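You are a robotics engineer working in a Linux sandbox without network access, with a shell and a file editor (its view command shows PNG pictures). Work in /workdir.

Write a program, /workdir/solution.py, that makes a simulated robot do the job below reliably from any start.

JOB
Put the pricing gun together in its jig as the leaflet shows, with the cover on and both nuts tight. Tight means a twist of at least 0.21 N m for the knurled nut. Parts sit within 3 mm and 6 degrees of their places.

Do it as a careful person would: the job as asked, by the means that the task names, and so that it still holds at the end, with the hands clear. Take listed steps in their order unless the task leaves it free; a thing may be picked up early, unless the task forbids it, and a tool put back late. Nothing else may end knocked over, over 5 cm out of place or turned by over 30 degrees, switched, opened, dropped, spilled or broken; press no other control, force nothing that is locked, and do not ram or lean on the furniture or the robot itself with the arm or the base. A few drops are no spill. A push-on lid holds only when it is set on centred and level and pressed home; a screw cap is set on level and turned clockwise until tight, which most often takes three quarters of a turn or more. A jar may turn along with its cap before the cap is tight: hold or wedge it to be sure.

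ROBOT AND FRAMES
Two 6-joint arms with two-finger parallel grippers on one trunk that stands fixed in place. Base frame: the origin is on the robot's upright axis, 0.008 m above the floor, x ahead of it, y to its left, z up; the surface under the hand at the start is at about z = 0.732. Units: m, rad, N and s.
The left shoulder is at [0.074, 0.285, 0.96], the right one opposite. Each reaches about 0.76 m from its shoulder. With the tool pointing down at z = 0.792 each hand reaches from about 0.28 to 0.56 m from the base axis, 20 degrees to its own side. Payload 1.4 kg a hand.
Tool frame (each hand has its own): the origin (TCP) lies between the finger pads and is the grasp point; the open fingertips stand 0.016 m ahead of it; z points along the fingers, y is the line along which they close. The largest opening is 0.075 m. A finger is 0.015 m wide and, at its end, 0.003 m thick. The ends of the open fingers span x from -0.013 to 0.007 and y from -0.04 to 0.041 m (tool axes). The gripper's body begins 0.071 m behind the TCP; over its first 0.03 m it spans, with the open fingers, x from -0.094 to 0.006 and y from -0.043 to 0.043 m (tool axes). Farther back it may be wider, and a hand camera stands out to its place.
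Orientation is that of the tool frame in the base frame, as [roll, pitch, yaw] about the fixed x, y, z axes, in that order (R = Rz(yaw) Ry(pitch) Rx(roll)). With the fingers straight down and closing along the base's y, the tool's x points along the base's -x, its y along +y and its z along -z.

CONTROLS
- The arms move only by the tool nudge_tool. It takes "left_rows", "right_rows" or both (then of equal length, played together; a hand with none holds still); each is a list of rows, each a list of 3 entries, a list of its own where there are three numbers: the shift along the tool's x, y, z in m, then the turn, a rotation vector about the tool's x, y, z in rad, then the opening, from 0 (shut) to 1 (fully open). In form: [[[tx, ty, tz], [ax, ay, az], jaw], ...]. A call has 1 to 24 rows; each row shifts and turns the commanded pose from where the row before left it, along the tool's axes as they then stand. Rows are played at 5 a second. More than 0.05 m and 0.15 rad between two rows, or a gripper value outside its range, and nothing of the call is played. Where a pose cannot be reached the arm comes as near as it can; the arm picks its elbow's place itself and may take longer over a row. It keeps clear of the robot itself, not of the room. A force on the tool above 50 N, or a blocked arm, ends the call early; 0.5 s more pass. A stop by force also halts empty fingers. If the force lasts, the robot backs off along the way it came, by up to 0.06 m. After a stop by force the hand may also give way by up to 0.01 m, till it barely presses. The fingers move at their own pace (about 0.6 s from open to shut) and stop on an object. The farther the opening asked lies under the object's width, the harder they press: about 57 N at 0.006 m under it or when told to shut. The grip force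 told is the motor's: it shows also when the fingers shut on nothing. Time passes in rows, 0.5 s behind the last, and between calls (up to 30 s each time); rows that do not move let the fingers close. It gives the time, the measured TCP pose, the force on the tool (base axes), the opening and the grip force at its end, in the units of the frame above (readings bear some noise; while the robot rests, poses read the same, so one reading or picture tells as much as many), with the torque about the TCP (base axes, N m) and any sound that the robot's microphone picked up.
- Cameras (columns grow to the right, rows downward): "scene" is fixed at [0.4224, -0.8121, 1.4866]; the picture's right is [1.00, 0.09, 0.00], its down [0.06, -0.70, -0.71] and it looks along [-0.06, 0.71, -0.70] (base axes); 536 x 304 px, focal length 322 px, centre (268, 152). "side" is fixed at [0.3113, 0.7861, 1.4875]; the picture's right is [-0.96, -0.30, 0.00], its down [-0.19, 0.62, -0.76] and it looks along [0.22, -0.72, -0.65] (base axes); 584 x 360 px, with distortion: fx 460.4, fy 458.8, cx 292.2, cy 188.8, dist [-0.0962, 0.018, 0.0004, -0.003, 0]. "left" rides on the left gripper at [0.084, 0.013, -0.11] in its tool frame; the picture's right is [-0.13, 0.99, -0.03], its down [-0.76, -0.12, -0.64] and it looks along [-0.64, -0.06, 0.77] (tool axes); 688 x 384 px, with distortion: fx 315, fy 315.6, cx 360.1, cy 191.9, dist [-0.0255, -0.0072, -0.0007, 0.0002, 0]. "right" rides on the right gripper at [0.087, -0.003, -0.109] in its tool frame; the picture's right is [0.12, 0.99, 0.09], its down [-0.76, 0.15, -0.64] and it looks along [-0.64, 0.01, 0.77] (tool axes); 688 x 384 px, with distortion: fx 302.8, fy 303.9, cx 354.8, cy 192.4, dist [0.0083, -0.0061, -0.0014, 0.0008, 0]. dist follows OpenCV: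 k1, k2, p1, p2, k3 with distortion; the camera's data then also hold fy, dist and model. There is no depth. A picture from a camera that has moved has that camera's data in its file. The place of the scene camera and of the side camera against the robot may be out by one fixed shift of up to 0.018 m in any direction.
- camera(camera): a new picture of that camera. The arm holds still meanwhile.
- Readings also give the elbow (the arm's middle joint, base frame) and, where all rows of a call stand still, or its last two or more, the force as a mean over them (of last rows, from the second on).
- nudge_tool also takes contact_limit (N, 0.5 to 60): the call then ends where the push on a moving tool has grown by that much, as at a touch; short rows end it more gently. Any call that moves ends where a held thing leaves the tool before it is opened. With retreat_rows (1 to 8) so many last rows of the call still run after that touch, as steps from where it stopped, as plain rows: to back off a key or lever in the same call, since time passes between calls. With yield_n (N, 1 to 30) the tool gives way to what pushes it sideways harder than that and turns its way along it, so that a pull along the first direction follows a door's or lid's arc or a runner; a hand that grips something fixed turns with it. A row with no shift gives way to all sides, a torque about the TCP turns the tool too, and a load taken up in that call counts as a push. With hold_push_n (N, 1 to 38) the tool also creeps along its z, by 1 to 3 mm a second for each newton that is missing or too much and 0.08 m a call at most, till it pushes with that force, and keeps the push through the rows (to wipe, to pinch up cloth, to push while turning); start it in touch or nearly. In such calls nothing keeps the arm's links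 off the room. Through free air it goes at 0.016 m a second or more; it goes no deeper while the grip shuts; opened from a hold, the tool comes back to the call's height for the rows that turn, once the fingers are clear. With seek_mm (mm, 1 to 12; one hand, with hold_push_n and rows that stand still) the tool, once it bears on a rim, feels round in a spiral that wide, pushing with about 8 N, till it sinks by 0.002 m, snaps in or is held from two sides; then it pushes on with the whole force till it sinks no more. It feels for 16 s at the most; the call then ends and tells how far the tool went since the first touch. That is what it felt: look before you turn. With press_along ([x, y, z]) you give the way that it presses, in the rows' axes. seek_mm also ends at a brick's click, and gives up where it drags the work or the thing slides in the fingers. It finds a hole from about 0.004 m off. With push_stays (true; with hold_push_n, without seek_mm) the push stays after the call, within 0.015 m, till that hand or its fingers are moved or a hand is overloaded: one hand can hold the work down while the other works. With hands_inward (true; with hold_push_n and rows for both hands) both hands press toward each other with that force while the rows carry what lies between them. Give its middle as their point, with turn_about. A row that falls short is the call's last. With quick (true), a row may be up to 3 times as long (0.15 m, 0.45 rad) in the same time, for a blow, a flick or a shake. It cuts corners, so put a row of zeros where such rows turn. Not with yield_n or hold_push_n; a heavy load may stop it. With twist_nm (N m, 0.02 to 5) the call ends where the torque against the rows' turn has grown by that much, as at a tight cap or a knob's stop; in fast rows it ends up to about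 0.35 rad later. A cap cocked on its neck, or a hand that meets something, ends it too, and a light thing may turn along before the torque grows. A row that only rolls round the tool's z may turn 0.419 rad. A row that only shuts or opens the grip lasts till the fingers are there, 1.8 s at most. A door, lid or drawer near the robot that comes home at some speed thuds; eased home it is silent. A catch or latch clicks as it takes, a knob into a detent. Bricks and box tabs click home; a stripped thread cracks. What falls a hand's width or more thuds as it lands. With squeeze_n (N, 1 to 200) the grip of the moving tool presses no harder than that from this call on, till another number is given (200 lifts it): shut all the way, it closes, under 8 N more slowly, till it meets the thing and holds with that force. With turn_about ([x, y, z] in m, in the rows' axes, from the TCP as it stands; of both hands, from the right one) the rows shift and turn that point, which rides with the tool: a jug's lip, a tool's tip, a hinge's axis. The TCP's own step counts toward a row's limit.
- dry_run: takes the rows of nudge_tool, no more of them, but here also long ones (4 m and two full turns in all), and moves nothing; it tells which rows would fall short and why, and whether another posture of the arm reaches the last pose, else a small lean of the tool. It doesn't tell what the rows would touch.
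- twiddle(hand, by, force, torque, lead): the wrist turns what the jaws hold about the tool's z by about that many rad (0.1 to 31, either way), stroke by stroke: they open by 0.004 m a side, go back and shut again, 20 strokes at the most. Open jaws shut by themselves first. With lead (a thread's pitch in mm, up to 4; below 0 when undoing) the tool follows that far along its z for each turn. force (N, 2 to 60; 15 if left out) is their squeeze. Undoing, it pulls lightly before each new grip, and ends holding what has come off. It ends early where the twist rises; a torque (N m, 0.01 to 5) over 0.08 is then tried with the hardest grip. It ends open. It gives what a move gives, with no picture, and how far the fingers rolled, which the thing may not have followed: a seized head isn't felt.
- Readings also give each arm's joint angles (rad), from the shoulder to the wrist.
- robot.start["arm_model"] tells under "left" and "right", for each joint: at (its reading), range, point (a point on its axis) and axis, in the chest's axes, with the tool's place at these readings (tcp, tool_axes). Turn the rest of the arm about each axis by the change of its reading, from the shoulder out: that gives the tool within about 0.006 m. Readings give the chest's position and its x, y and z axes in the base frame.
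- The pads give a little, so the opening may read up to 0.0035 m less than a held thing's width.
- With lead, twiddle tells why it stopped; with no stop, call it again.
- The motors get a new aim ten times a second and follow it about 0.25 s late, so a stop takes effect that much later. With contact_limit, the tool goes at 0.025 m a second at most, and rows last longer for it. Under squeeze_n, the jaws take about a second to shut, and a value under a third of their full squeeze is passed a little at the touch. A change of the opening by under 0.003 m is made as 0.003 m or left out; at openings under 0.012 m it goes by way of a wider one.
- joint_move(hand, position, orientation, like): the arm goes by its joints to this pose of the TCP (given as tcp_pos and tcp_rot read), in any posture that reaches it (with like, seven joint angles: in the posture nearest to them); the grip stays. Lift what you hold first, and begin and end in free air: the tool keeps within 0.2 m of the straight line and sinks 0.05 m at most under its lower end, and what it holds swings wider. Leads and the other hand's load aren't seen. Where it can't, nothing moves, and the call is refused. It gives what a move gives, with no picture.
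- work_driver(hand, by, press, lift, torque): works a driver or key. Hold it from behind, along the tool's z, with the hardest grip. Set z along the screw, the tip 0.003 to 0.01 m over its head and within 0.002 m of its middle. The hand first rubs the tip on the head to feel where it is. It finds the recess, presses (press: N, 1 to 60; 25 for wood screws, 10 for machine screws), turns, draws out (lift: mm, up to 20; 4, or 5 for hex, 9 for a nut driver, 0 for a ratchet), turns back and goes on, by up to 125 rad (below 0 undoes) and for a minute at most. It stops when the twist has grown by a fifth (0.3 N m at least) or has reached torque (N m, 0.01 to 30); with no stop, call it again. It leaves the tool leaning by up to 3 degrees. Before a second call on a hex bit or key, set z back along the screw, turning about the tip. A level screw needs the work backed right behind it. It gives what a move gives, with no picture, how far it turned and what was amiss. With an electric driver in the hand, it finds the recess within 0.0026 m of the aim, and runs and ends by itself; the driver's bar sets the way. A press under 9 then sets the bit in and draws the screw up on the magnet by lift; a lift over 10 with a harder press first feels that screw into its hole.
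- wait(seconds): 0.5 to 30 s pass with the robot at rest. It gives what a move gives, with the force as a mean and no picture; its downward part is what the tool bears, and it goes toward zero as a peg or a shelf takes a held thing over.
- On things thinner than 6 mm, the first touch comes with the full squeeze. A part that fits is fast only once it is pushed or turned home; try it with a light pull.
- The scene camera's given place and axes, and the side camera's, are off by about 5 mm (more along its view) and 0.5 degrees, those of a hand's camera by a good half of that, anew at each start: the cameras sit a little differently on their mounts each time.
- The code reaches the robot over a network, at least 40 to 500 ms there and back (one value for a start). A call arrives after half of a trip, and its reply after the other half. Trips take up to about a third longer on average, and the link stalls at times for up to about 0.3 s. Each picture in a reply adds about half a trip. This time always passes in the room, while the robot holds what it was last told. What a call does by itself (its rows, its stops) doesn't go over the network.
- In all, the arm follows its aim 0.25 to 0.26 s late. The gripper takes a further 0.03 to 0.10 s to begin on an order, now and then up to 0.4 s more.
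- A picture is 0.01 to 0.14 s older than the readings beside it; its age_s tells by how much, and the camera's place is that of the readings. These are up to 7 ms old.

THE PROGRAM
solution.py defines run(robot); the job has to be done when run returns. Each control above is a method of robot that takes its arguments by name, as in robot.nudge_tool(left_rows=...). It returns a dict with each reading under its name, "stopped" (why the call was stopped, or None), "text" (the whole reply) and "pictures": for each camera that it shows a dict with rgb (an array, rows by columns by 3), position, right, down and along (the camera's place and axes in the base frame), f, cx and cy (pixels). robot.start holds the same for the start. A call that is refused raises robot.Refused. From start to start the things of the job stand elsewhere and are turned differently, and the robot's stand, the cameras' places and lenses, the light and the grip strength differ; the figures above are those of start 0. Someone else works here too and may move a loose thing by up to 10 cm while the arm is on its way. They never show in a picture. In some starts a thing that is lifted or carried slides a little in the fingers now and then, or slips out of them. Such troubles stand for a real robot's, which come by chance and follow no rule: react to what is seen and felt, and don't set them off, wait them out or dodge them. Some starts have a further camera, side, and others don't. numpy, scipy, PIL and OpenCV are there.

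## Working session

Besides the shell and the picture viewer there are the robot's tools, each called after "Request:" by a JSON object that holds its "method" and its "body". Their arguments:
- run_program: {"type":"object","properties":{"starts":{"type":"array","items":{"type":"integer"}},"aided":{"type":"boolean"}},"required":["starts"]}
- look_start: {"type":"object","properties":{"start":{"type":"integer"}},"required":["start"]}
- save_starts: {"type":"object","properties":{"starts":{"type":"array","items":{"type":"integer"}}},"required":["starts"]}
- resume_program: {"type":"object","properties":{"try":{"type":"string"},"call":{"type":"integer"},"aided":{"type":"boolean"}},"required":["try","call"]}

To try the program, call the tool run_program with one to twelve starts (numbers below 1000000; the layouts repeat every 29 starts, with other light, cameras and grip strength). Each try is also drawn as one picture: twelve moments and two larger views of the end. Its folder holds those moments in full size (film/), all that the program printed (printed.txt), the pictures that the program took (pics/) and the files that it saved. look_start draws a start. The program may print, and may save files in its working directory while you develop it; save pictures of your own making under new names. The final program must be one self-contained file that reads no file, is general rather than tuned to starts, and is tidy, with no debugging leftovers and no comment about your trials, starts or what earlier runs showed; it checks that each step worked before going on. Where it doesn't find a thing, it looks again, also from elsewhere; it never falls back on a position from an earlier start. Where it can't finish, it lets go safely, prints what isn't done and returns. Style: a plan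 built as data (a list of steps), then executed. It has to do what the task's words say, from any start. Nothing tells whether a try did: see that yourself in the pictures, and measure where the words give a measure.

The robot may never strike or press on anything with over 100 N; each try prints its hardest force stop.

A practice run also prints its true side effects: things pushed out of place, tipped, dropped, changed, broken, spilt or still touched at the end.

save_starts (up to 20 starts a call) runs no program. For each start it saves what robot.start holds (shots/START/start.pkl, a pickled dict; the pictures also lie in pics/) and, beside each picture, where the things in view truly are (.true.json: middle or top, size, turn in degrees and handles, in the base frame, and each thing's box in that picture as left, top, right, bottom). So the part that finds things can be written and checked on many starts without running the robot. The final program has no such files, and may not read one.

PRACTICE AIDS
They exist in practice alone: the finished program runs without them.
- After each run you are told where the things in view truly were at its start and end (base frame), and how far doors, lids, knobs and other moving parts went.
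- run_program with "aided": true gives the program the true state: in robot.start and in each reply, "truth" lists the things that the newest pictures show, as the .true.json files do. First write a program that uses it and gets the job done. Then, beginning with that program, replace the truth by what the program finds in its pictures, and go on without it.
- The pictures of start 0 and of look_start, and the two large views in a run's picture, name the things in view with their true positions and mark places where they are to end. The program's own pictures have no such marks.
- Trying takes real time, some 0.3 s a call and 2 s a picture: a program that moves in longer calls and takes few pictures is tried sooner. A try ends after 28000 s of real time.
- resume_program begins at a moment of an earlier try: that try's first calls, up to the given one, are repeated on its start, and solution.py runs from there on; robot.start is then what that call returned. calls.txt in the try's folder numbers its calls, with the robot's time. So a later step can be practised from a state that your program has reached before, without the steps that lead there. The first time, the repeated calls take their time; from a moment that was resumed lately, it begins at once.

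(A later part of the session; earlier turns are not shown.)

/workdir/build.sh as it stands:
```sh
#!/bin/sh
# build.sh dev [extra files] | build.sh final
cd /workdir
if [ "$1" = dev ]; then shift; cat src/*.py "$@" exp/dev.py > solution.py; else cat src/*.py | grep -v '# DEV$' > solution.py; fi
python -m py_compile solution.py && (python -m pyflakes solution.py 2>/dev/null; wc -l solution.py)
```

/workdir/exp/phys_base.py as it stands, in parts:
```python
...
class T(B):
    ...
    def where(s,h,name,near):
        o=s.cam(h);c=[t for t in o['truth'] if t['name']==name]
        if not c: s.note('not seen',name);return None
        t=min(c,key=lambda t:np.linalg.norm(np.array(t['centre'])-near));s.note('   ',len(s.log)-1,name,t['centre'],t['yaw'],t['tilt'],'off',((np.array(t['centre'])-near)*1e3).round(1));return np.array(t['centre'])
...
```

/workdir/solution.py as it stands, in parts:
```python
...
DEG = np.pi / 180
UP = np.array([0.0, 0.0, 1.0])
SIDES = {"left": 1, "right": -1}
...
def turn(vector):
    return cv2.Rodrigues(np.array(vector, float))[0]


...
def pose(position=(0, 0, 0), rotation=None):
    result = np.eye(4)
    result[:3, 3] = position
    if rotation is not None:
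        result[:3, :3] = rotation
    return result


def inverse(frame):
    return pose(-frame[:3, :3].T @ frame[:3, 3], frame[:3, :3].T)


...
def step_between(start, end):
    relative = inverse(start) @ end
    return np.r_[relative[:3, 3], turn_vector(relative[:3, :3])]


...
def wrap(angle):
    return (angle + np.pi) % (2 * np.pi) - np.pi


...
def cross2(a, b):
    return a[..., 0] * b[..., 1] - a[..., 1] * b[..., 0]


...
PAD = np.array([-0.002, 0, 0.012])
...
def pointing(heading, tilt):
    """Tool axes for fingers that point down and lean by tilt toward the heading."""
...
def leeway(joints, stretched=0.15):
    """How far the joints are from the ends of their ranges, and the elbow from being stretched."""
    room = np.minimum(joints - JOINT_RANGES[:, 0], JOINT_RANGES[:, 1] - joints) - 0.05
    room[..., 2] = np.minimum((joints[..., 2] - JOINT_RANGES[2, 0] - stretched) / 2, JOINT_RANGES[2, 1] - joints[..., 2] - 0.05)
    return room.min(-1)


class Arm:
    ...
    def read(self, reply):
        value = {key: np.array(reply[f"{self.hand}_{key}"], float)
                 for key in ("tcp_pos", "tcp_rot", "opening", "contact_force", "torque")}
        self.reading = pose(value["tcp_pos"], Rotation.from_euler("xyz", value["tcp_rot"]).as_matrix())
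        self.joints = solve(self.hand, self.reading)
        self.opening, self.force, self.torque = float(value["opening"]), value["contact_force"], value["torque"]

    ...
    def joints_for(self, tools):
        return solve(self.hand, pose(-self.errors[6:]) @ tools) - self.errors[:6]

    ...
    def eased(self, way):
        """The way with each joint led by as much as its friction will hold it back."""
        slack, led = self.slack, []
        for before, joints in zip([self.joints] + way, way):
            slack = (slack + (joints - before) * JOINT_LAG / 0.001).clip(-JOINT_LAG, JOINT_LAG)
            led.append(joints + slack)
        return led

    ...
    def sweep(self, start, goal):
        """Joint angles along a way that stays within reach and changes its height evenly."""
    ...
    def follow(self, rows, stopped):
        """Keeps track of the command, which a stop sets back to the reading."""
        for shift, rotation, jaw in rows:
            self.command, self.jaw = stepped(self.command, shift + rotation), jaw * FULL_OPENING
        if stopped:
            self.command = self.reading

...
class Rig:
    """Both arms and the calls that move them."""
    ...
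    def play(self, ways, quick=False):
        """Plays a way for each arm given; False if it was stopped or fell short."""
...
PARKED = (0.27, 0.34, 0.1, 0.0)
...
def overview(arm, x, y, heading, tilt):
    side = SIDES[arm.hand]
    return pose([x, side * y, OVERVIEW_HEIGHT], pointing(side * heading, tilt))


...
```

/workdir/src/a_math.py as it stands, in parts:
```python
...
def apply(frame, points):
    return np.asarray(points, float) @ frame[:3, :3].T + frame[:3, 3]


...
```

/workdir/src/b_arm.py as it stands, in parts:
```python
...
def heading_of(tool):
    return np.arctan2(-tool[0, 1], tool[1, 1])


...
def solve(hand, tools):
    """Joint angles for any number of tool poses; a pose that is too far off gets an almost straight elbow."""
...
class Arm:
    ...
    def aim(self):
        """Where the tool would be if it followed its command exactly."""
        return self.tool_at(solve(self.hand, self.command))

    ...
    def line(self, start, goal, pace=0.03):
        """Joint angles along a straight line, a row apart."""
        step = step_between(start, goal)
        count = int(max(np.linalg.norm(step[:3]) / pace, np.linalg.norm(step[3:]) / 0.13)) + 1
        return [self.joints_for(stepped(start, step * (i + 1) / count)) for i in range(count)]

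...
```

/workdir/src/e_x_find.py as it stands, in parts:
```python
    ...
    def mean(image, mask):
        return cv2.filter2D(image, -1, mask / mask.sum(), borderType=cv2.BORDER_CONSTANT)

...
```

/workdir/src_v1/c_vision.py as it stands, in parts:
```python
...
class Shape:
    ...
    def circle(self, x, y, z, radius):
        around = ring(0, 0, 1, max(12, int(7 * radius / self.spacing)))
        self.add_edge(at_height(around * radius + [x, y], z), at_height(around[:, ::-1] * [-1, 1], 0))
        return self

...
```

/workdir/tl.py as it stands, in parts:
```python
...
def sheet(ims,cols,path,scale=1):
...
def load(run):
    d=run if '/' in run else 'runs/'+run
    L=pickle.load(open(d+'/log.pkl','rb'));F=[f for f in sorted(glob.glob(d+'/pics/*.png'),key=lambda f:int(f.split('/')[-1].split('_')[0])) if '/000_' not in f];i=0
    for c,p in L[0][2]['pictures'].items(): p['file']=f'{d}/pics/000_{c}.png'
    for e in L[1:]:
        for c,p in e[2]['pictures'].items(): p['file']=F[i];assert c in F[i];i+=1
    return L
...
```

```bash
cd /workdir && cat > exp/body.py <<'E'

def run(robot):
    import pickle
    rig=Rig(robot);rng=np.random.default_rng(1);out=[]
    rig.play({arm: arm.sweep(arm.aim, overview(arm,*PARKED)) for arm in rig.arms})
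    while len(out)<500:
        arm=rig.arms[len(out)%2]
        tool=pose([rng.uniform(0.18,0.34),SIDES[arm.hand]*rng.uniform(-0.15,0.5),rng.choice([0.755,0.755,0.84])],pointing(rng.uniform(-np.pi,np.pi),rng.uniform(-10,45)*DEG))
        if leeway(arm.joints_for(tool))<0: continue
        s=step_between(arm.command,tool)
        try: r=robot.dry_run(**{arm.hand+'_rows':[[s[:3].tolist(),s[3:].tolist(),0.5]]})['text']
        except robot.Refused as e: r='REF '+str(e)
        out.append((arm.hand,tool,r))
    pickle.dump(out,open('dry.pkl','wb'))
E
cat src/*.py exp/body.py | grep -v '# DEV$' > solution.py
```

```text
(no output)
```

Request:
{"method": "run_program", "body": {"starts": [74], "aided": true}}

```text
start 74: the program ran to its end; ended at 180 s after 501 calls; force stops 0; side effects: none; picture: runs/021_start74/film.png
truly, at the start (base frame, m): price label roll middle [0.456, -0.222, 0.752], turned -153.0 degrees; guide roller middle [0.351, -0.35, 0.743], turned 103.0 degrees; feed wheel middle [0.274, -0.263, 0.752], turned 165.0 degrees; ink roller middle [0.292, -0.197, 0.752], turned -167.0 degrees; print head middle [0.542, 0.18, 0.749], turned -156.0 degrees; trigger lever middle [0.391, 0.298, 0.752], turned 98.0 degrees; pricing gun cover middle [0.293, 0.192, 0.75], turned -96.0 degrees; knurled nut middle [0.526, -0.126, 0.74], turned 170.0 degrees; knurled nut middle [0.407, -0.305, 0.741], turned -21.0 degrees; pricing gun parts board middle [0.356, 0.044, 0.741], turned -96.0 degrees; pricing gun shell middle [0.416, 0.036, 0.76], turned -96.0 degrees; yellow t-shirt middle [0.629, -0.33, 0.77], its own corners (two of the hem, then the upper outer ends) [[0.547, -0.311, 0.735], [0.639, -0.303, 0.735], [0.635,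 -0.432, 0.734], [0.58, -0.25, 0.734]], the middle of its top edge [0.709, -0.408, 0.74], 17% lying open; spray bottle middle [0.71, -0.079, 0.868], turned 23.0 degrees
truly, at the end (base frame, m): price label roll middle [0.456, -0.222, 0.752], turned -153.0 degrees; guide roller middle [0.351, -0.35, 0.743], turned 103.0 degrees; feed wheel middle [0.274, -0.263, 0.752], turned 165.0 degrees; ink roller middle [0.292, -0.197, 0.752], turned -167.0 degrees; print head middle [0.542, 0.18, 0.749], turned -156.0 degrees; trigger lever middle [0.391, 0.298, 0.752], turned 98.0 degrees; pricing gun cover middle [0.293, 0.192, 0.75], turned -96.0 degrees; knurled nut middle [0.526, -0.126, 0.74], turned 170.0 degrees; knurled nut middle [0.407, -0.305, 0.741], turned -21.0 degrees; pen pot middle [0.312, 0.585, 0.782], turned -74.0 degrees; pricing gun parts board middle [0.356, 0.044, 0.741], turned -96.0 degrees; pricing gun shell middle [0.416, 0.036, 0.76], turned -96.0 degrees; yellow t-shirt middle [0.629, -0.33, 0.77], its own corners (two of the hem, then the upper outer ends) [[0.547, -0.311, 0.735], [0.639, -0.303, 0.735], [0.635, -0.432, 0.734], [0.58, -0.25, 0.734]], the middle of its top edge [0.709, -0.408, 0.74], 17% lying open
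```

```bash
cd /workdir && ./build.sh dev && export OMP_NUM_THREADS=1 && python - <<'E'
import pickle,re,collections
from lib import *
D=pickle.load(open('runs/021_start74/dry.pkl','rb'))
c=collections.Counter(re.sub(r'[-\d.]+','N',r)[:150] for h,t,r in D)
for k,v in c.most_common(): print(v,repr(k))
im=np.full((500,900,3),255,np.uint8)
for h,t,r in D:
    bad='meet' in r
    p=apply(t,[0.085,0,-0.11])
    cv2.circle(im,(int(300+p[1]*SIDES[h]*1000),int(480-(p[0]-0.05)*1500)),3,(0,0,255) if "body" in r else (255,0,0) if bad else (0,160,0),-1 if t[2,3]<0.8 else 1)
for x in(0.1,0.15,0.2,0.25): cv2.line(im,(0,int(480-(x-0.05)*1500)),(900,int(480-(x-0.05)*1500)),(200,200,200));cv2.putText(im,str(x),(0,int(480-(x-0.05)*1500)),0,0.4,(0,0,0))
for y in(-0.2,-0.1,0,0.1,0.2,0.3,0.4,0.5): cv2.line(im,(int(300+y*1000),0),(int(300+y*1000),500),(200,200,200));cv2.putText(im,str(y),(int(300+y*1000),495),0,0.4,(0,0,0))
cv2.imwrite('v/a.png',im)
E
```

```text
1828 solution.py
315 'every row is in reach'
88 "left hand would fall short: row N (row N: the arm would meet the robot's body; short by N m and N rad; no clear posture reaches the last pose from her"
84 "right hand would fall short: row N (row N: the arm would meet the robot's body; short by N m and N rad; no clear posture reaches the last pose from he"
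6 "right hand would fall short: row N (row N: the arm would meet the robot's body; short by N m and N rad; another posture of the arm reaches the last po"
5 "left hand would fall short: row N (row N: the arm would meet the robot's body; short by N m and N rad; another posture of the arm reaches the last pos"
1 'right hand would fall short: row N (row N: joint N at its end (N is at the shoulder); short by N m and N rad; no clear posture reaches the last pose f'
1 'left hand would fall short: row N (row N: joint N at its end (N is at the shoulder); short by N m and N rad; another posture of the arm reaches the la'
```

View /workdir/v/a.png

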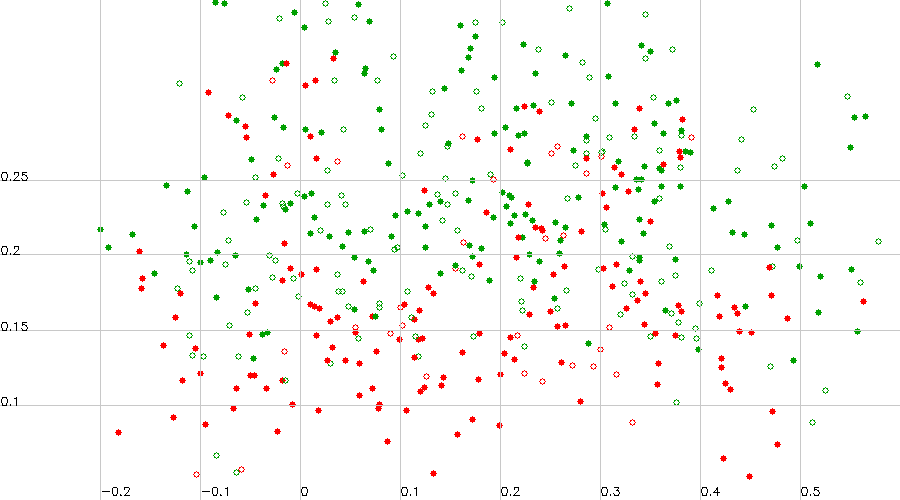

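```bash
cd /workdir && export OMP_NUM_THREADS=1 && python - <<'E'
import pickle,re,collections
from lib import *
D=[d for d in pickle.load(open('runs/021_start74/dry.pkl','rb')) if 'another' not in d[2] and 'joint' not in d[2]]
bad=np.array(['body' in r for h,t,r in D])
J=np.array([solve(h,t) for h,t,r in D]);P=np.array([t[:3,3]*[1,SIDES[h],1] for h,t,r in D])
def plot(x,y,name):
    im=np.full((300,330,3),255,np.uint8)
    for a,b,c,z in zip(x,y,bad,P[:,2]): cv2.circle(im,(int(10+(a-x.min())/np.ptp(x)*310),int(290-(b-y.min())/np.ptp(y)*270)),2,(0,0,255) if c else (0,160,0),-1 if z<0.8 else 1)
    cv2.putText(im,f'{name} {x.min():.2f}..{x.max():.2f} / {y.min():.2f}..{y.max():.2f}',(0,12),0,0.45,(0,0,0));return im
import tl
tl.sheet([plot(P[:,1],P[:,0],'y,x'),plot(J[:,2],J[:,3],'j2,j3'),plot(J[:,1],J[:,2],'j1,j2'),plot(J[:,3],J[:,4],'j3,j4'),plot(J[:,3],J[:,5],'j3,j5'),plot(J[:,4],J[:,5],'j4,j5')],3,'v/a.png')
E
```

```text
(no output)
```

View /workdir/v/a.png

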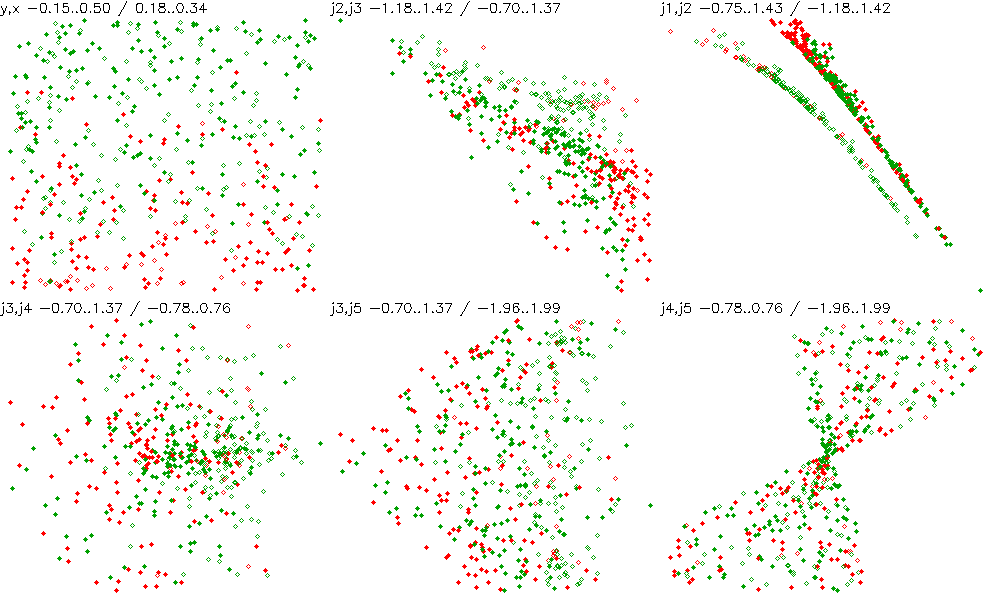

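```bash
cd /workdir && export OMP_NUM_THREADS=1 && python - <<'E'
import pickle,re,collections
from lib import *
from scipy.optimize import differential_evolution as de
D=[d for d in pickle.load(open('runs/021_start74/dry.pkl','rb')) if 'another' not in d[2] and 'joint' not in d[2]]
bad=np.array(['body' in r for h,t,r in D])
T=np.array([t for h,t,r in D]);S=np.array([SIDES[h] for h,t,r in D])
def pt(p): return T[:,:3,:3]@np.array(p)+T[:,:3,3]
def clear(v):
    x0,z0=v[:2]
    return np.min([np.hypot(*( (pt([a,0,b])[:,[0,2]]-[x0,z0]).clip(0)).T)-r for a,b,r in v[2:].reshape(-1,3)],0)
def loss(v): return np.mean(1/(1+np.exp(np.clip(clear(v)*np.where(bad,-1,1)/0.004,-50,50))))
for n in (1,2):
  r=de(loss,[(0,0.25),(0.6,1.0)]+[(-0.1,0.1),(-0.25,0.02),(0,0.12)]*n,seed=1,maxiter=300,tol=1e-4)
  c=clear(r.x);print(r.x.round(3),r.fun,((c<0)!=bad).sum(),len(bad))
for i in np.flatnonzero((c<0)!=bad): print(D[i][0],bad[i],(T[i,:3,3]*1e3).round(),round(heading_of(T[i])/DEG),round(np.arcsin(-T[i,2,0])/DEG),round(c[i]*1e3),re.findall(r'short by [\d.]+',D[i][2]))
E
```

```text
[ 0.118  0.892 -0.028 -0.132  0.12 ] 0.11024277215145452 51 487
[ 0.144  0.827  0.088 -0.11   0.038 -0.029 -0.04   0.087] 0.06166300429602535 18 487
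left False [195. 476. 755.] 91 9 -37 []
left False [193. 452. 755.] 44 -4 -16 []
left False [248. 446. 755.] 128 2 -1 []
left True [243. 340. 840.] 22 27 33 ['short by 0.04']
left False [226. 470. 755.] -49 18 -32 []
right True [ 218. -265.  840.] 23 2 25 ['short by 0.009']
right True [255.  44. 755.] 134 13 10 ['short by 0.031']
left True [293. -17. 755.] 0 15 0 ['short by 0.027']
right False [ 207. -484.  840.] -137 -9 -27 []
left False [185. -64. 840.] 9 22 -7 []
right False [ 267. -496.  755.] -1 43 -38 []
right False [ 224. -218.  840.] 131 10 -1 []
right False [207. 102. 840.] 156 13 -14 []
right False [ 230. -484.  840.] -156 -6 -13 []
left True [200. 323. 840.] 34 2 8 ['short by 0.036']
right True [ 209. -162.  840.] -62 23 5 ['short by 0.011']
left True [297. -83. 755.] 33 39 1 ['short by 0.131']
right False [185.  66. 840.] 1 32 -11 []
```

```bash
cd /workdir && for s in 65 71; do d=runs/020_start$s; awk '/strokes/{n++} n==1' $d/dbg.txt | sed -E 's/ +/ /g' | cut -c1-130 | head -14; done; for d in runs/020_start*; do echo $d; awk '/strokes/{printf "\n"} /  twist/{printf "%s ",$3} /swing 0.0/{printf "| "} /swing.*False/{printf "STOP "}' $d/dbg.txt | cut -c1-420; echo; done
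```

```text
178 strokes left 210.0 10.0
182 aim [0.72 1.19 1.06] True
184 swing 3.67 True open -0.89 [ 4.7 -2.2 0.1] [-0.67 0.42 0.23 0.19 0.13 -0.22]
184 twist 0.07 0.08
185 swing 0.0 True open 16.11 [ 4.8 -3.8 -0.3] [ 1.26 -1.2 0.07 0.27 0.07 -0.08]
186 aim [1.4 1.75 1.22] True
187 swing 3.67 True open -0.69 [ 6.9 -3.6 1.2] [-2.21 0.63 1.04 0.09 0.02 0.11]
187 twist 0.05 0.08
188 swing 0.0 True open 16.31 [ 8.9 -4.7 -1.1] [ 2.43 -1.19 0.61 0.39 -0. -0.07]
189 swing 3.67 True open -0.69 [-6. 1.9 2.5] [-0.9 -0.38 2.13 0.08 -0.38 -0.24]
189 twist 0.08 0.08
190 swing 0.0 True open 16.31 [11.5 -6.4 -0.7] [ 1.27 -1.5 1.61 0.11 0.18 -0.08]
191 swing 3.67 True open -0.69 [10.6 -6.9 0. ] [-0.53 0.52 1.24 0.07 -0.07 -0.91]
191 twist 0.11 0.08
177 strokes left 210.0 10.0
181 aim [-0.38 0.89 1.24] True
184 swing 3.67 True open -0.21 [ 1.2 -1. 0.7] [-1.93 0.8 2.57 -0.18 -0.26 -0.21]
184 twist 0.11 0.08
185 swing 0.0 True open 15.69 [ 6.1 -4.5 -1.3] [ 1.7 1.59 1.67 -0.33 0.11 0.26]
186 aim [ 0.66 -1.74 1.61] True
187 swing 3.67 True open -0.21 [-9. 4.3 -0.7] [-0.23 -1.59 2.82 0.51 0.02 -0.75]
187 twist 0.2 0.08
188 swing 0.0 True open 15.69 [-2.5 1.4 -0.5] [ 0.59 1.28 2.17 -0.45 -0.18 0.24]
189 swing 3.67 True open -0.21 [-7.6 4.5 0.4] [ 0.68 -0.42 2.49 0.62 0.22 -0.01]
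189 twist 0.13 0.09
190 swing 0.0 True open 15.69 [-4.3 2.9 -1.3] [ 1.65 1.19 1.19 -0.29 0.05 0.45]
191 swing 3.67 True open -0.21 [-7.2 5.1 0.1] [ 1.29 -1.02 2.02 0.35 0.42 -0.34]
191 twist 0.14 0.11
runs/020_start65

0.07 | 0.05 | 0.08 | 0.11 | 0.06 | 0.12 | 0.07 | 0.1 | 0.08 | 0.06 0.07 0.08 0.12 0.09 0.04 0.06 0.07 0.05 0.05 0.1 | 0.2 0.07 0.14 0.31 0.19 0.15 0.24 0.26 0.28 0.24 0.22 0.2 0.34 0.26 0.28 0.29 0.29 0.3 0.3 0.33 0.35 | 0.02 0.1 0.19 0.13 0.26 0.37 0.37 0.53 
0.02 | 0.12 | 0.13 | 0.05 | 0.11 | 0.04 | 0.13 | 0.11 | 0.13 | 0.18 | 0.11 | 0.07 | 0.1 0.06 0.11 0.08 0.08 0.1 0.13 0.12 | 0.12 0.05 0.06 0.12 0.07 0.13 0.02 | 0.09 0.11 0.12 0.05 0.14 0.1 0.28 | 0.24 0.43 0.34 0.52 

runs/020_start66

0.1 | 0.13 | 0.13 | 0.16 | 0.12 | 0.05 | 0.04 | 0.06 | 0.16 | 0.13 0.09 0.1 0.16 0.24 0.4 0.44 
0.11 | 0.14 | 0.18 | 0.13 | 0.14 | 0.04 | 0.18 | 0.16 | 0.12 | 0.15 | 0.17 | -0.04 | 0.04 | 0.14 | 0.46 | 0.28 0.5 0.52 

runs/020_start67

0.01 | 0.06 | 0.06 | 0.04 | 0.04 | 0.03 | 0.08 | 0.06 | 0.0 | 0.1 0.05 0.07 0.07 0.05 0.05 0.13 0.22 0.34 0.25 0.35 0.49 
-0.02 | 0.07 | 0.14 | 0.08 | 0.1 | 0.17 | 0.16 | 0.08 | 0.18 | 0.16 | -0.01 | 0.14 | 0.06 0.12 0.1 0.08 0.12 0.14 0.11 0.14 | 0.07 0.22 0.24 0.28 0.35 0.38 0.42 0.58 

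runs/020_start68

0.14 | 0.19 | 0.2 | 0.17 | 0.05 | 0.19 | 0.04 | 0.17 | 0.12 | 0.14 | 0.04 | 0.2 | 0.52 0.62 
0.09 | 0.07 | 0.11 | 0.09 | 0.07 | 0.08 | 0.09 | 0.09 | 0.1 | 0.12 | 0.29 | 0.31 0.49 

runs/020_start69

0.11 | 0.07 | 0.15 | 0.1 | 0.15 | 0.07 | 0.0 | 0.05 | 0.12 | 0.42 | 0.52 

runs/020_start70

0.17 | 0.17 | 0.05 | -0.0 | 0.08 | 0.08 | 0.08 | -0.02 | 0.04 | 0.03 | 0.13 | 0.14 | 0.07 0.07 0.09 0.15 0.12 0.1 0.15 0.12 | 0.09 0.12 0.11 0.06 0.1 0.17 0.03 | 0.1 0.16 0.13 0.1 0.09 0.1 -0.08 | 0.13 0.15 0.16 0.48 0.48 
0.01 | 0.1 | 0.07 | 0.08 | 0.09 | 0.05 | 0.08 | -0.01 | 0.02 | 0.03 | 0.16 | 0.05 | 0.12 0.09 0.06 0.11 0.1 0.11 0.05 0.08 | 0.11 0.1 0.06 0.07 0.06 0.06 0.0 | 0.05 0.06 0.14 0.06 -0.0 0.08 0.08 | 0.1 0.12 0.22 0.19 0.28 0.36 0.47 

runs/020_start71

0.11 | 0.2 | 0.13 | 0.14 | 0.18 | 0.25 | 0.18 | 0.09 | 0.07 | 0.05 0.07 -0.0 0.05 0.09 0.09 0.1 0.14 0.08 0.07 0.12 | 0.1 0.05 0.08 0.11 0.12 0.12 0.13 0.09 0.19 | 0.06 0.05 0.09 0.01 0.04 0.11 0.09 0.11 0.13 | 0.03 0.12 0.43 0.49 
0.07 | 0.0 | 0.05 | 0.13 | 0.1 | 0.06 | 0.03 | 0.06 | 0.05 | -0.01 | 0.09 | 0.03 0.13 0.1 0.07 0.11 0.06 0.05 -0.01 -0.04 | 0.08 0.09 0.12 0.04 0.04 0.13 0.02 0.06 | 0.01 0.07 0.01 0.08 0.05 0.05 0.03 0.09 | 0.01 0.04 0.06 0.09 0.09 0.04 0.14 0.3 | 0.27 0.37 0.43 

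runs/020_start72

0.21 | 0.11 | 0.13 | 0.01 | 0.15 | 0.22 | 0.08 | 0.2 | 0.13 | 0.01 | 0.16 | -0.07 0.01 0.11 0.12 0.14 0.17 0.22 0.07 0.1 | 0.11 0.15 0.12 0.11 0.08 0.14 0.16 0.11 | 0.12 0.14 0.1 0.05 0.09 0.18 0.15 0.03 | 0.12 0.04 0.14 0.11 0.06 0.2 0.13 0.08 | 0.09 0.1 0.2 0.37 0.45 
0.05 | 0.1 | 0.07 | -0.07 | 0.09 | 0.09 | 0.13 | 0.06 | 0.09 | 0.09 | 0.02 | 0.05 | 0.06 0.04 0.06 0.09 0.13 0.05 0.06 0.06 | 0.1 0.08 0.05 -0.03 0.06 0.07 0.12 | -0.01 0.05 0.1 0.11 0.12 0.05 0.07 | 0.06 0.14 0.09 0.1 0.09 0.12 0.08 | 0.09 0.13 0.18 0.46 0.36 

runs/020_start73

0.14 | 0.02 | 0.04 | 0.18 | 0.25 | 0.03 -0.02 0.03 0.11 0.09 0.12 0.14 0.18 0.18 0.1 0.15 | 0.12 0.09 0.12 0.08 0.08 0.12 0.08 0.11 0.11 | 0.1 0.11 0.33 0.32 0.23 0.27 0.37 0.31 0.32 0.44 0.29 0.38 0.29 0.37 0.28 0.34 0.38 0.33 0.4 | 0.15 0.29 0.27 0.27 0.16 0.24 0.29 0.25 0.23 0.21 0.22 0.29 0.21 0.14 0.32 0.4 0.34 0.18 0.39 0.32 0.39 | 0.07 0.18 0.12 0.11 0.13 0.13 0.1 0.1 0.1 0.08 0.09 | 0.11 0.1 0.08 0.08 0.27 0.
0.16 | 0.06 | 0.08 | 0.05 | 0.1 | 0.13 | 0.1 | 0.06 | 0.12 | 0.22 | 0.09 0.09 0.07 0.03 0.21 0.13 0.12 0.15 | 0.13 0.06 0.07 0.11 0.09 0.09 | 0.17 0.11 0.09 0.11 0.16 0.18 | 0.13 0.12 0.13 0.15 0.14 0.11 | 0.12 0.12 0.14 0.08 0.13 0.17 | 0.08 0.11 0.1 0.13 0.15 0.12 | 0.04 0.11 0.09 0.17 0.14 0.05 | 0.11 0.08 0.1 0.25 0.32 0.48 

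runs/020_start74

0.05 | 0.09 | 0.02 | 0.06 | 0.1 | 0.07 | 0.08 | 0.07 | -0.0 | 0.06 0.05 0.13 0.03 0.04 0.08 0.07 0.08 0.04 0.06 0.03 | 0.04 0.08 0.05 0.06 0.08 0.06 0.07 0.06 0.07 | 0.14 0.05 0.05 0.07 0.26 0.39 0.33 
0.09 | 0.1 | 0.12 | 0.16 | 0.14 | 0.09 | 0.12 | 0.09 | 0.07 | 0.12 | 0.18 0.03 0.13 0.07 0.09 0.1 0.09 0.05 0.07 0.06 | 0.08 0.08 0.15 0.07 0.12 0.07 0.13 0.06 0.15 | 0.36 0.3 0.49 
```

```bash
cd /workdir && for s in 73; do d=runs/020_start$s; awk '/strokes/{n++} n==1' $d/dbg.txt | awk '/swing/{l=$0; if ($3=="0.0") print l} /  twist/{print l, "T",$3} /aim/{print}' | sed -E 's/ +/ /g; s/swing //; s/True open //; s/([0-9]\.[0-9])[0-9]+([] ])/\1\2/g' | cut -c1-130 | awk '$1>=365' | awk 'NR%2==1 || /aim/' | head -70; done
```

```text
365 0.0 16.0 [-11. 5.6 0.4] [ 0.5 -0.1 2.6 0.2 -0.1 -0.0]
366 aim [ 2.1 -0.3 0.5] True
368 0.4 -0.9 [ 5.7 -3.7 1.5] [-0.3 1.7 1.4 -0.3 0.0 -0.3 ] T 0.12
370 1.2 -0.9 [-1.1 0.7 0.7] [ 1.7 2.3 1.1 -0.3 0.6 -0.2 ] T 0.12
372 2.0 -0.9 [ 2.5 -0.5 -0.3] [ 2.9 0.0 1.5 0.2 0.3 -0.6] T 0.08
374 2.8 -0.9 [ 1.8 -1.2 -0.1] [ 2.4 -1.7 1.6 0.4 0.2 -0.2] T 0.08
376 3.6 -0.9 [-11.1 4.4 0.9] [-2.1 1.0 2.2 -0.0 0.0 0.1] T 0.11
378 aim [ 1.9 -1.8 0.5] True
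381 0.8 -1.2 [ 8.4 -6.4 -0.9] [-1.0 3.8 2.1 -0.4 0.3 -0.7] T 0.11
383 1.3 -1.2 [ 4.1 -2.7 1. ] [ 1.2 1.4 1.8 -0.5 0.3 -2.1] T 0.32
385 1.6 -1.2 [ 2. -1. 0.3] [ 1.5 0.8 1.8 -0.4 0.3 -2.3] T 0.27
387 1.9 -1.2 [ 3.5 -1.1 -2. ] [ 1.9 -0.4 1.9 -0.3 0.3 -2.7] T 0.31
389 2.2 -1.2 [-7.7 2.9 0.1] [ 2.1 -1.5 2.6 -0.2 0.5 -3.0] T 0.44
391 2.5 -1.2 [-6.3 2.9 0.2] [ 2.8 -1.4 2.8 -0.1 0.3 -2.4] T 0.38
393 2.8 -1.2 [-11.9 3.5 0.8] [ 0.6 -2.4 3.2 0.0 0.2 -1.8] T 0.37
395 3.1 -1.2 [-6.6 1.2 0. ] [-1.1 -1.3 2.6 0.0 0.0 -2.3] T 0.34
397 3.4 -1.2 [ 7.4 -5.8 -0.4] [-1.7 0.5 1.7 -0.4 -0.2 -2. ] T 0.33
399 0.0 15.7 [ 6.8 -4.5 0. ] [ 1.1 -1.0 0.7 0.2 -0.1 0.0]
400 aim [ 2.6 -2.3 1.5 ] True
402 0.1 -0.9 [0.1 0.8 0.2] [ 1.2 1.3 2.3 -0.5 -0.0 -0.6] T 0.15
404 0.4 -0.9 [ 6.5 -3.8 0.2] [ 1.4 2.6 1.9 -0.8 0.2 -1.0] T 0.27
406 0.7 -0.9 [-9.2 7.7 -0.7] [ 3.0 3.6 2.6 -1. 0.5 -0.9] T 0.16
408 1.0 -0.9 [ 1.9 -1.4 0.3] [ 3.2 3.2 1.8 -0.8 0.7 -1.8] T 0.29
410 1.3 -0.9 [ 5.6 -3.3 -0.3] [ 4.2 2. 1.5 -0.4 0.7 -1.5] T 0.23
412 1.6 -0.9 [-2.4 1.8 -0.7] [ 5.0 1.4 1.4 -0.2 0.9 -1.6] T 0.22
414 2.2 -0.9 [-10.2 4.8 0.5] [ 5.8 -1.1 2.4 0.2 0.8 -1.3] T 0.21
416 2.7 -0.9 [-8.3 2.9 -1.8] [ 4.5 -2.5 2.5 0.2 0.7 -2.2] T 0.32
418 3.0 -0.9 [ 3. -1. 1.3] [ 2.7 -1.7 2.2 0.0 0.4 -2.4 ] T 0.34
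420 3.3 -0.9 [ 8.6 -6. 0.1] [ 1.2 -0.5 1.8 -0.2 0.0 -2.2 ] T 0.39
422 3.6 -0.9 [-12. 5.5 1. ] [-0.4 0.3 2.4 -0.3 0.1 -1.8] T 0.39
424 aim [ 2.5 -1.0 1.0] True
427 0.3 -0.8 [10.4 -6.2 0. ] [-0.1 1.5 1.1 -0.2 0.1 0.0] T 0.18
429 1.1 -0.8 [ 4.4 -2.6 0.2] [ 2.5 2.8 0.7 -0.6 0.7 -0.2] T 0.11
431 1.9 -0.8 [-4.3 2.7 0.7] [ 4.5 1.6 1.6 0.0 0.8 -0.4] T 0.13
433 2.7 -0.8 [ 2.4 -2. 0.6] [ 3.9 -1.6 1.5 0.3 0.4 -0.6 ] T 0.1
435 3.5 -0.8 [10.3 -5.4 1.5] [-0.6 1.3 0.8 -0.2 0.1 0.2] T 0.08
437 0.0 16.1 [ 4. -2.7 -0.6] [ 0.2 0.7 2.0 0.1 -0.2 0.1]
438 aim [ 2.8 -0.3 1.3] True
440 0.4 -0.8 [ 5. -3.3 0.1] [ 0.0 1.8 2.5 -0.5 -0.1 -0.2] T 0.11
442 1.2 -0.8 [-3.8 2.4 -0.2] [ 2.0 2.6 2.5 -0.6 0.5 -0.2] T 0.08
444 2.0 -0.8 [-10.9 4.2 0. ] [ 3.4 0.7 2.8 -0.1 0.6 -1.5] T 0.27
446 2.3 -0.8 [ 2.9 -1.8 -0.8] [ 2.8 -0.9 2.3 0.2 0.5 -0.9] T 0.06
448 2.8 -0.8 [-10.5 5.5 0. ] [ 0.7 -1.9 3.3 0.6 0.1 -0.6] T 0.14
450 3.4 -0.8 [-12.5 4.8 -0.4] [-2.3 -0.6 3.6 0.1 -0.2 -1.2] T 0.28
452 3.6 -0.8 [-8.4 1. -0.1] [-2.7 1.2 2.7 -0.5 -0.3 -1.8] T 0.4
454 aim [ 2.7 -0.1 0.6] True
```

```bash
cd /workdir && cat > exp/strip.py <<'E'

def run(robot):
    st=dict(robot.start);st['pictures']={h:robot.camera(camera=h)['pictures'][h] for h in SIDES}
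    class R: start=st;nudge_tool=robot.nudge_tool
    rig=Rig(R);arm=rig.arms[0];arm.jaw=0.0
    c=pose(apply(arm.tool,PAD));g=inverse(c)@arm.tool
    for k in range(1,24):
        rows=arm.rows(arm.eased([arm.joints_for(c@pose(rotation=turn(-UP*0.1*k))@g)]),1)
        r=robot.nudge_tool(left_rows=rows);arm.read(r);arm.follow(rows,r['stopped'])
        print(k,round(float(arm.torque[2]+cross2((arm.tool-c)[:3,3],arm.force)),2),arm.force,arm.opening,r['left_finger_force'],round(wrap(heading_of(c@g)-heading_of(arm.tool)),2),[l for l in r['text'].split('\n') if not l.startswith(('time','left','right','chest'))])
        if k%4==1: robot.camera(camera='left')
        if r['stopped']: break
E
cat src/*.py exp/strip.py | grep -v '# DEV$' > solution.py; sed -n 222,227p runs/020_start68/calls.txt | cut -c1-150
```

```text
222 332.4 s nudge_tool
223 333.2 s nudge_tool
224 334.0 s nudge_tool
225 335.9 s nudge_tool
226 335.9 s camera
227 339.4 s nudge_tool
```

Request:
{"method": "resume_program", "body": {"try": "020_start68", "call": 224, "aided": true}}

```text
start 68: the program ran to its end; ended at 355 s after 31 calls; force stops 0; side effects: pg nut1 is still touched; picture: runs/022_start68/film.png
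truly, at the start (base frame, m): price label roll middle [0.535, -0.299, 0.76], turned -60.0 degrees; guide roller middle [0.457, -0.241, 0.76], turned -95.0 degrees; feed wheel middle [0.323, -0.236, 0.76], turned -62.0 degrees; ink roller middle [0.47, -0.352, 0.76], turned -128.0 degrees; print head middle [0.428, 0.175, 0.76], turned 15.0 degrees; trigger lever middle [0.524, 0.225, 0.76], turned 170.0 degrees; pricing gun cover middle [0.321, 0.1, 0.758], turned -104.0 degrees; knurled nut middle [0.334, -0.403, 0.748], turned 171.0 degrees; knurled nut middle [0.554, -0.209, 0.756], turned -59.0 degrees; pricing gun parts board middle [0.405, -0.047, 0.75], turned -88.0 degrees; pricing gun shell middle [0.465, -0.046, 0.768], turned -88.0 degrees; pen pot middle [0.392, 0.403, 0.79], turned 179.0 degrees; spray bottle middle [0.702, -0.121, 0.876], turned -71.0 degrees
truly, at the end (base frame, m): price label roll middle [0.498, -0.027, 0.773], turned -111.0 degrees; guide roller middle [0.497, 0.02, 0.774], turned -65.0 degrees; print head middle [0.465, 0.044, 0.771], turned -88.0 degrees; trigger lever middle [0.444, -0.077, 0.766], turned -87.0 degrees; pricing gun cover middle [0.465, -0.045, 0.775], turned -89.0 degrees; knurled nut middle [0.334, -0.403, 0.748], turned 171.0 degrees; knurled nut middle [0.465, 0.006, 0.792], turned 176.0 degrees; pricing gun shell middle [0.465, -0.046, 0.774], turned -89.0 degrees; pricing gun parts board middle [0.405, -0.047, 0.75], turned -88.0 degrees; spray bottle middle [0.702, -0.121, 0.876], turned -71.0 degrees; pricing gun leaflet middle [0.733, 0.303, 0.866], turned -81.0 degrees; pen pot middle [0.392, 0.403, 0.79], turned 179.0 degrees
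1 0.54 [ 6.1 -4.6  0.7] 0.0223 52.2 0.1 []
2 0.65 [ 9.8 -8.7 -1. ] 0.0223 51.7 0.19 []
3 0.63 [ 5.  -5.4 -1.6] 0.0223 52.5 0.28 []
4 0.71 [ 5.4 -6.4 -0.5] 0.0223 52.2 0.38 []
5 0.89 [ 7.6 -8.4 -1.3] 0.022 52.2 0.48 []
6 0.66 [-5.2  1.7 -1.7] 0.0216 52.2 0.58 []
7 1.01 [ 8.9 -8.5 -3.2] 0.022 51.8 0.66 []
8 0.8 [ 4.6 -4.6 -1.3] 0.022 52.4 0.76 []
9 0.94 [ 1.5 -3.  -0.7] 0.022 51.7 0.86 []
10 0.92 [ 5.  -4.8 -0.8] 0.022 52.0 0.95 []
11 0.84 [ 1.4 -2.6 -3.5] 0.022 52.2 1.05 []
12 1.23 [-5.6  1.1 -1.6] 0.022 52.0 1.14 []
13 1.22 [ 6.3 -7.4 -3.6] 0.0223 52.3 1.24 []
14 1.13 [ 2.1 -5.  -4. ] 0.0223 52.0 1.33 []
15 1.04 [-5.4  0.5 -2.4] 0.0223 52.0 1.46 []
16 0.93 [ 7.5 -7.3 -3.5] 0.0223 52.1 1.57 []
17 0.76 [ 3.  -4.5 -5.1] 0.0223 52.2 1.68 []
18 0.71 [ 6.5 -5.9 -2.9] 0.022 52.2 1.79 []
19 1.06 [ 5.1 -6.6 -3.4] 0.022 51.7 1.86 []
20 0.95 [-2.8 -0.3 -3.6] 0.0223 52.7 1.96 []
21 0.85 [-5.   0.9 -1.6] 0.0223 52.1 2.07 []
22 0.78 [-0.6 -1.1  1.6] 0.0223 52.4 2.17 []
23 0.81 [ 6.5 -6.1  0.4] 0.0223 52.5 2.28 []
```

```bash
cd /workdir && ./build.sh dev && export OMP_NUM_THREADS=1 && python - <<'E'
import glob,re,numpy as np
np.set_printoptions(precision=1,suppress=True,linewidth=200)
for d in sorted(glob.glob('runs/020_*')):
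    S=open(d+'/dbg.txt').read().split(' strokes ')[1:]
    for s in S:
        tilt=np.radians(float(s.split()[2]));b=[];f=[];aim=[]
        for l in s.split('\n'):
            if ' swing ' in l:
                v=np.array(re.findall(r'\[([^\]]*)\]',l)[1].split(),float)
                dz=-v[2]*np.cos(tilt)-v[0]*np.sin(tilt)
                (b if 'swing 0.0' in l else f).append(dz)
            if ' aim ' in l: aim.append(float(re.findall(r'\[([^\]]*)\]',l)[0].split()[2]))
        print(d[-2:],s.split('\n')[0],'back',np.array([np.mean(b),np.std(b)]),'fwd',np.array([np.mean(f),np.std(f),np.min(f),np.mean(f[-3:])]),'aim',np.array([np.mean(aim),np.std(aim)]))
E
```

```text
1828 solution.py
65 left 210.0 10.0 back [-0.8  0.7] fwd [-0.2  1.  -1.9  1.3] aim [0.7 0.3]
65 right 160.0 15.0 back [-0.   0.6] fwd [ 0.   1.4 -3.  -0.7] aim [-0.2  0.3]
66 left 210.0 10.0 back [-0.6  0.3] fwd [-0.2  1.2 -1.8  1. ] aim [0.2 0.3]
66 right 130.0 20.0 back [-1.1  0.5] fwd [-1.1  0.6 -2.4 -1.2] aim [0.5 0.4]
67 left 220.0 -0.0 back [0.7 0.6] fwd [ 0.8  0.6 -0.5  0.9] aim [0.8 0.3]
67 left 160.0 20.0 back [-1.4  0.5] fwd [-1.   1.2 -3.9 -0.3] aim [2.1 0.7]
68 left 160.0 20.0 back [-0.4  0.7] fwd [ 0.6  0.8 -1.2  0.6] aim [2.1 0.4]
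68 right 170.0 5.0 back [-0.8  0.6] fwd [-1.2  1.  -3.4 -0.5] aim [0.7 0.5]
69 left 200.0 5.0 back [-0.4  0.5] fwd [-0.2  0.6 -1.  -0.4] aim [0.1 0.4]
70 left 160.0 20.0 back [-0.3  0.7] fwd [-0.4  0.8 -2.2  0.4] aim [0.9 0.7]
70 right 160.0 10.0 back [-0.4  1.4] fwd [ 0.3  1.5 -2.4 -0.6] aim [0.8 1. ]
71 left 210.0 10.0 back [-2.   0.5] fwd [-1.9  0.6 -2.8 -2.4] aim [1.2 0.4]
71 right 170.0 5.0 back [-0.8  0.7] fwd [-0.9  0.7 -2.1 -1.1] aim [-0.2  0.5]
72 left 170.0 20.0 back [-1.6  0.4] fwd [-1.5  1.1 -3.6  0.6] aim [0.9 0.4]
72 right 160.0 5.0 back [-1.5  0.8] fwd [-1.4  0.7 -3.2 -1.2] aim [0.5 0.4]
73 left 210.0 15.0 back [-2.   0.7] fwd [-2.4  0.8 -3.8 -1.5] aim [1.2 0.5]
73 right 130.0 20.0 back [0.2 0.4] fwd [ 0.3  1.2 -2.7  1.1] aim [0.8 0.4]
74 left 210.0 -0.0 back [0.  0.5] fwd [ 0.2  0.7 -2.  -0. ] aim [0.7 0.5]
74 left 200.0 15.0 back [-1.   0.7] fwd [-0.4  1.  -2.4  1.1] aim [1.6 0.4]
```

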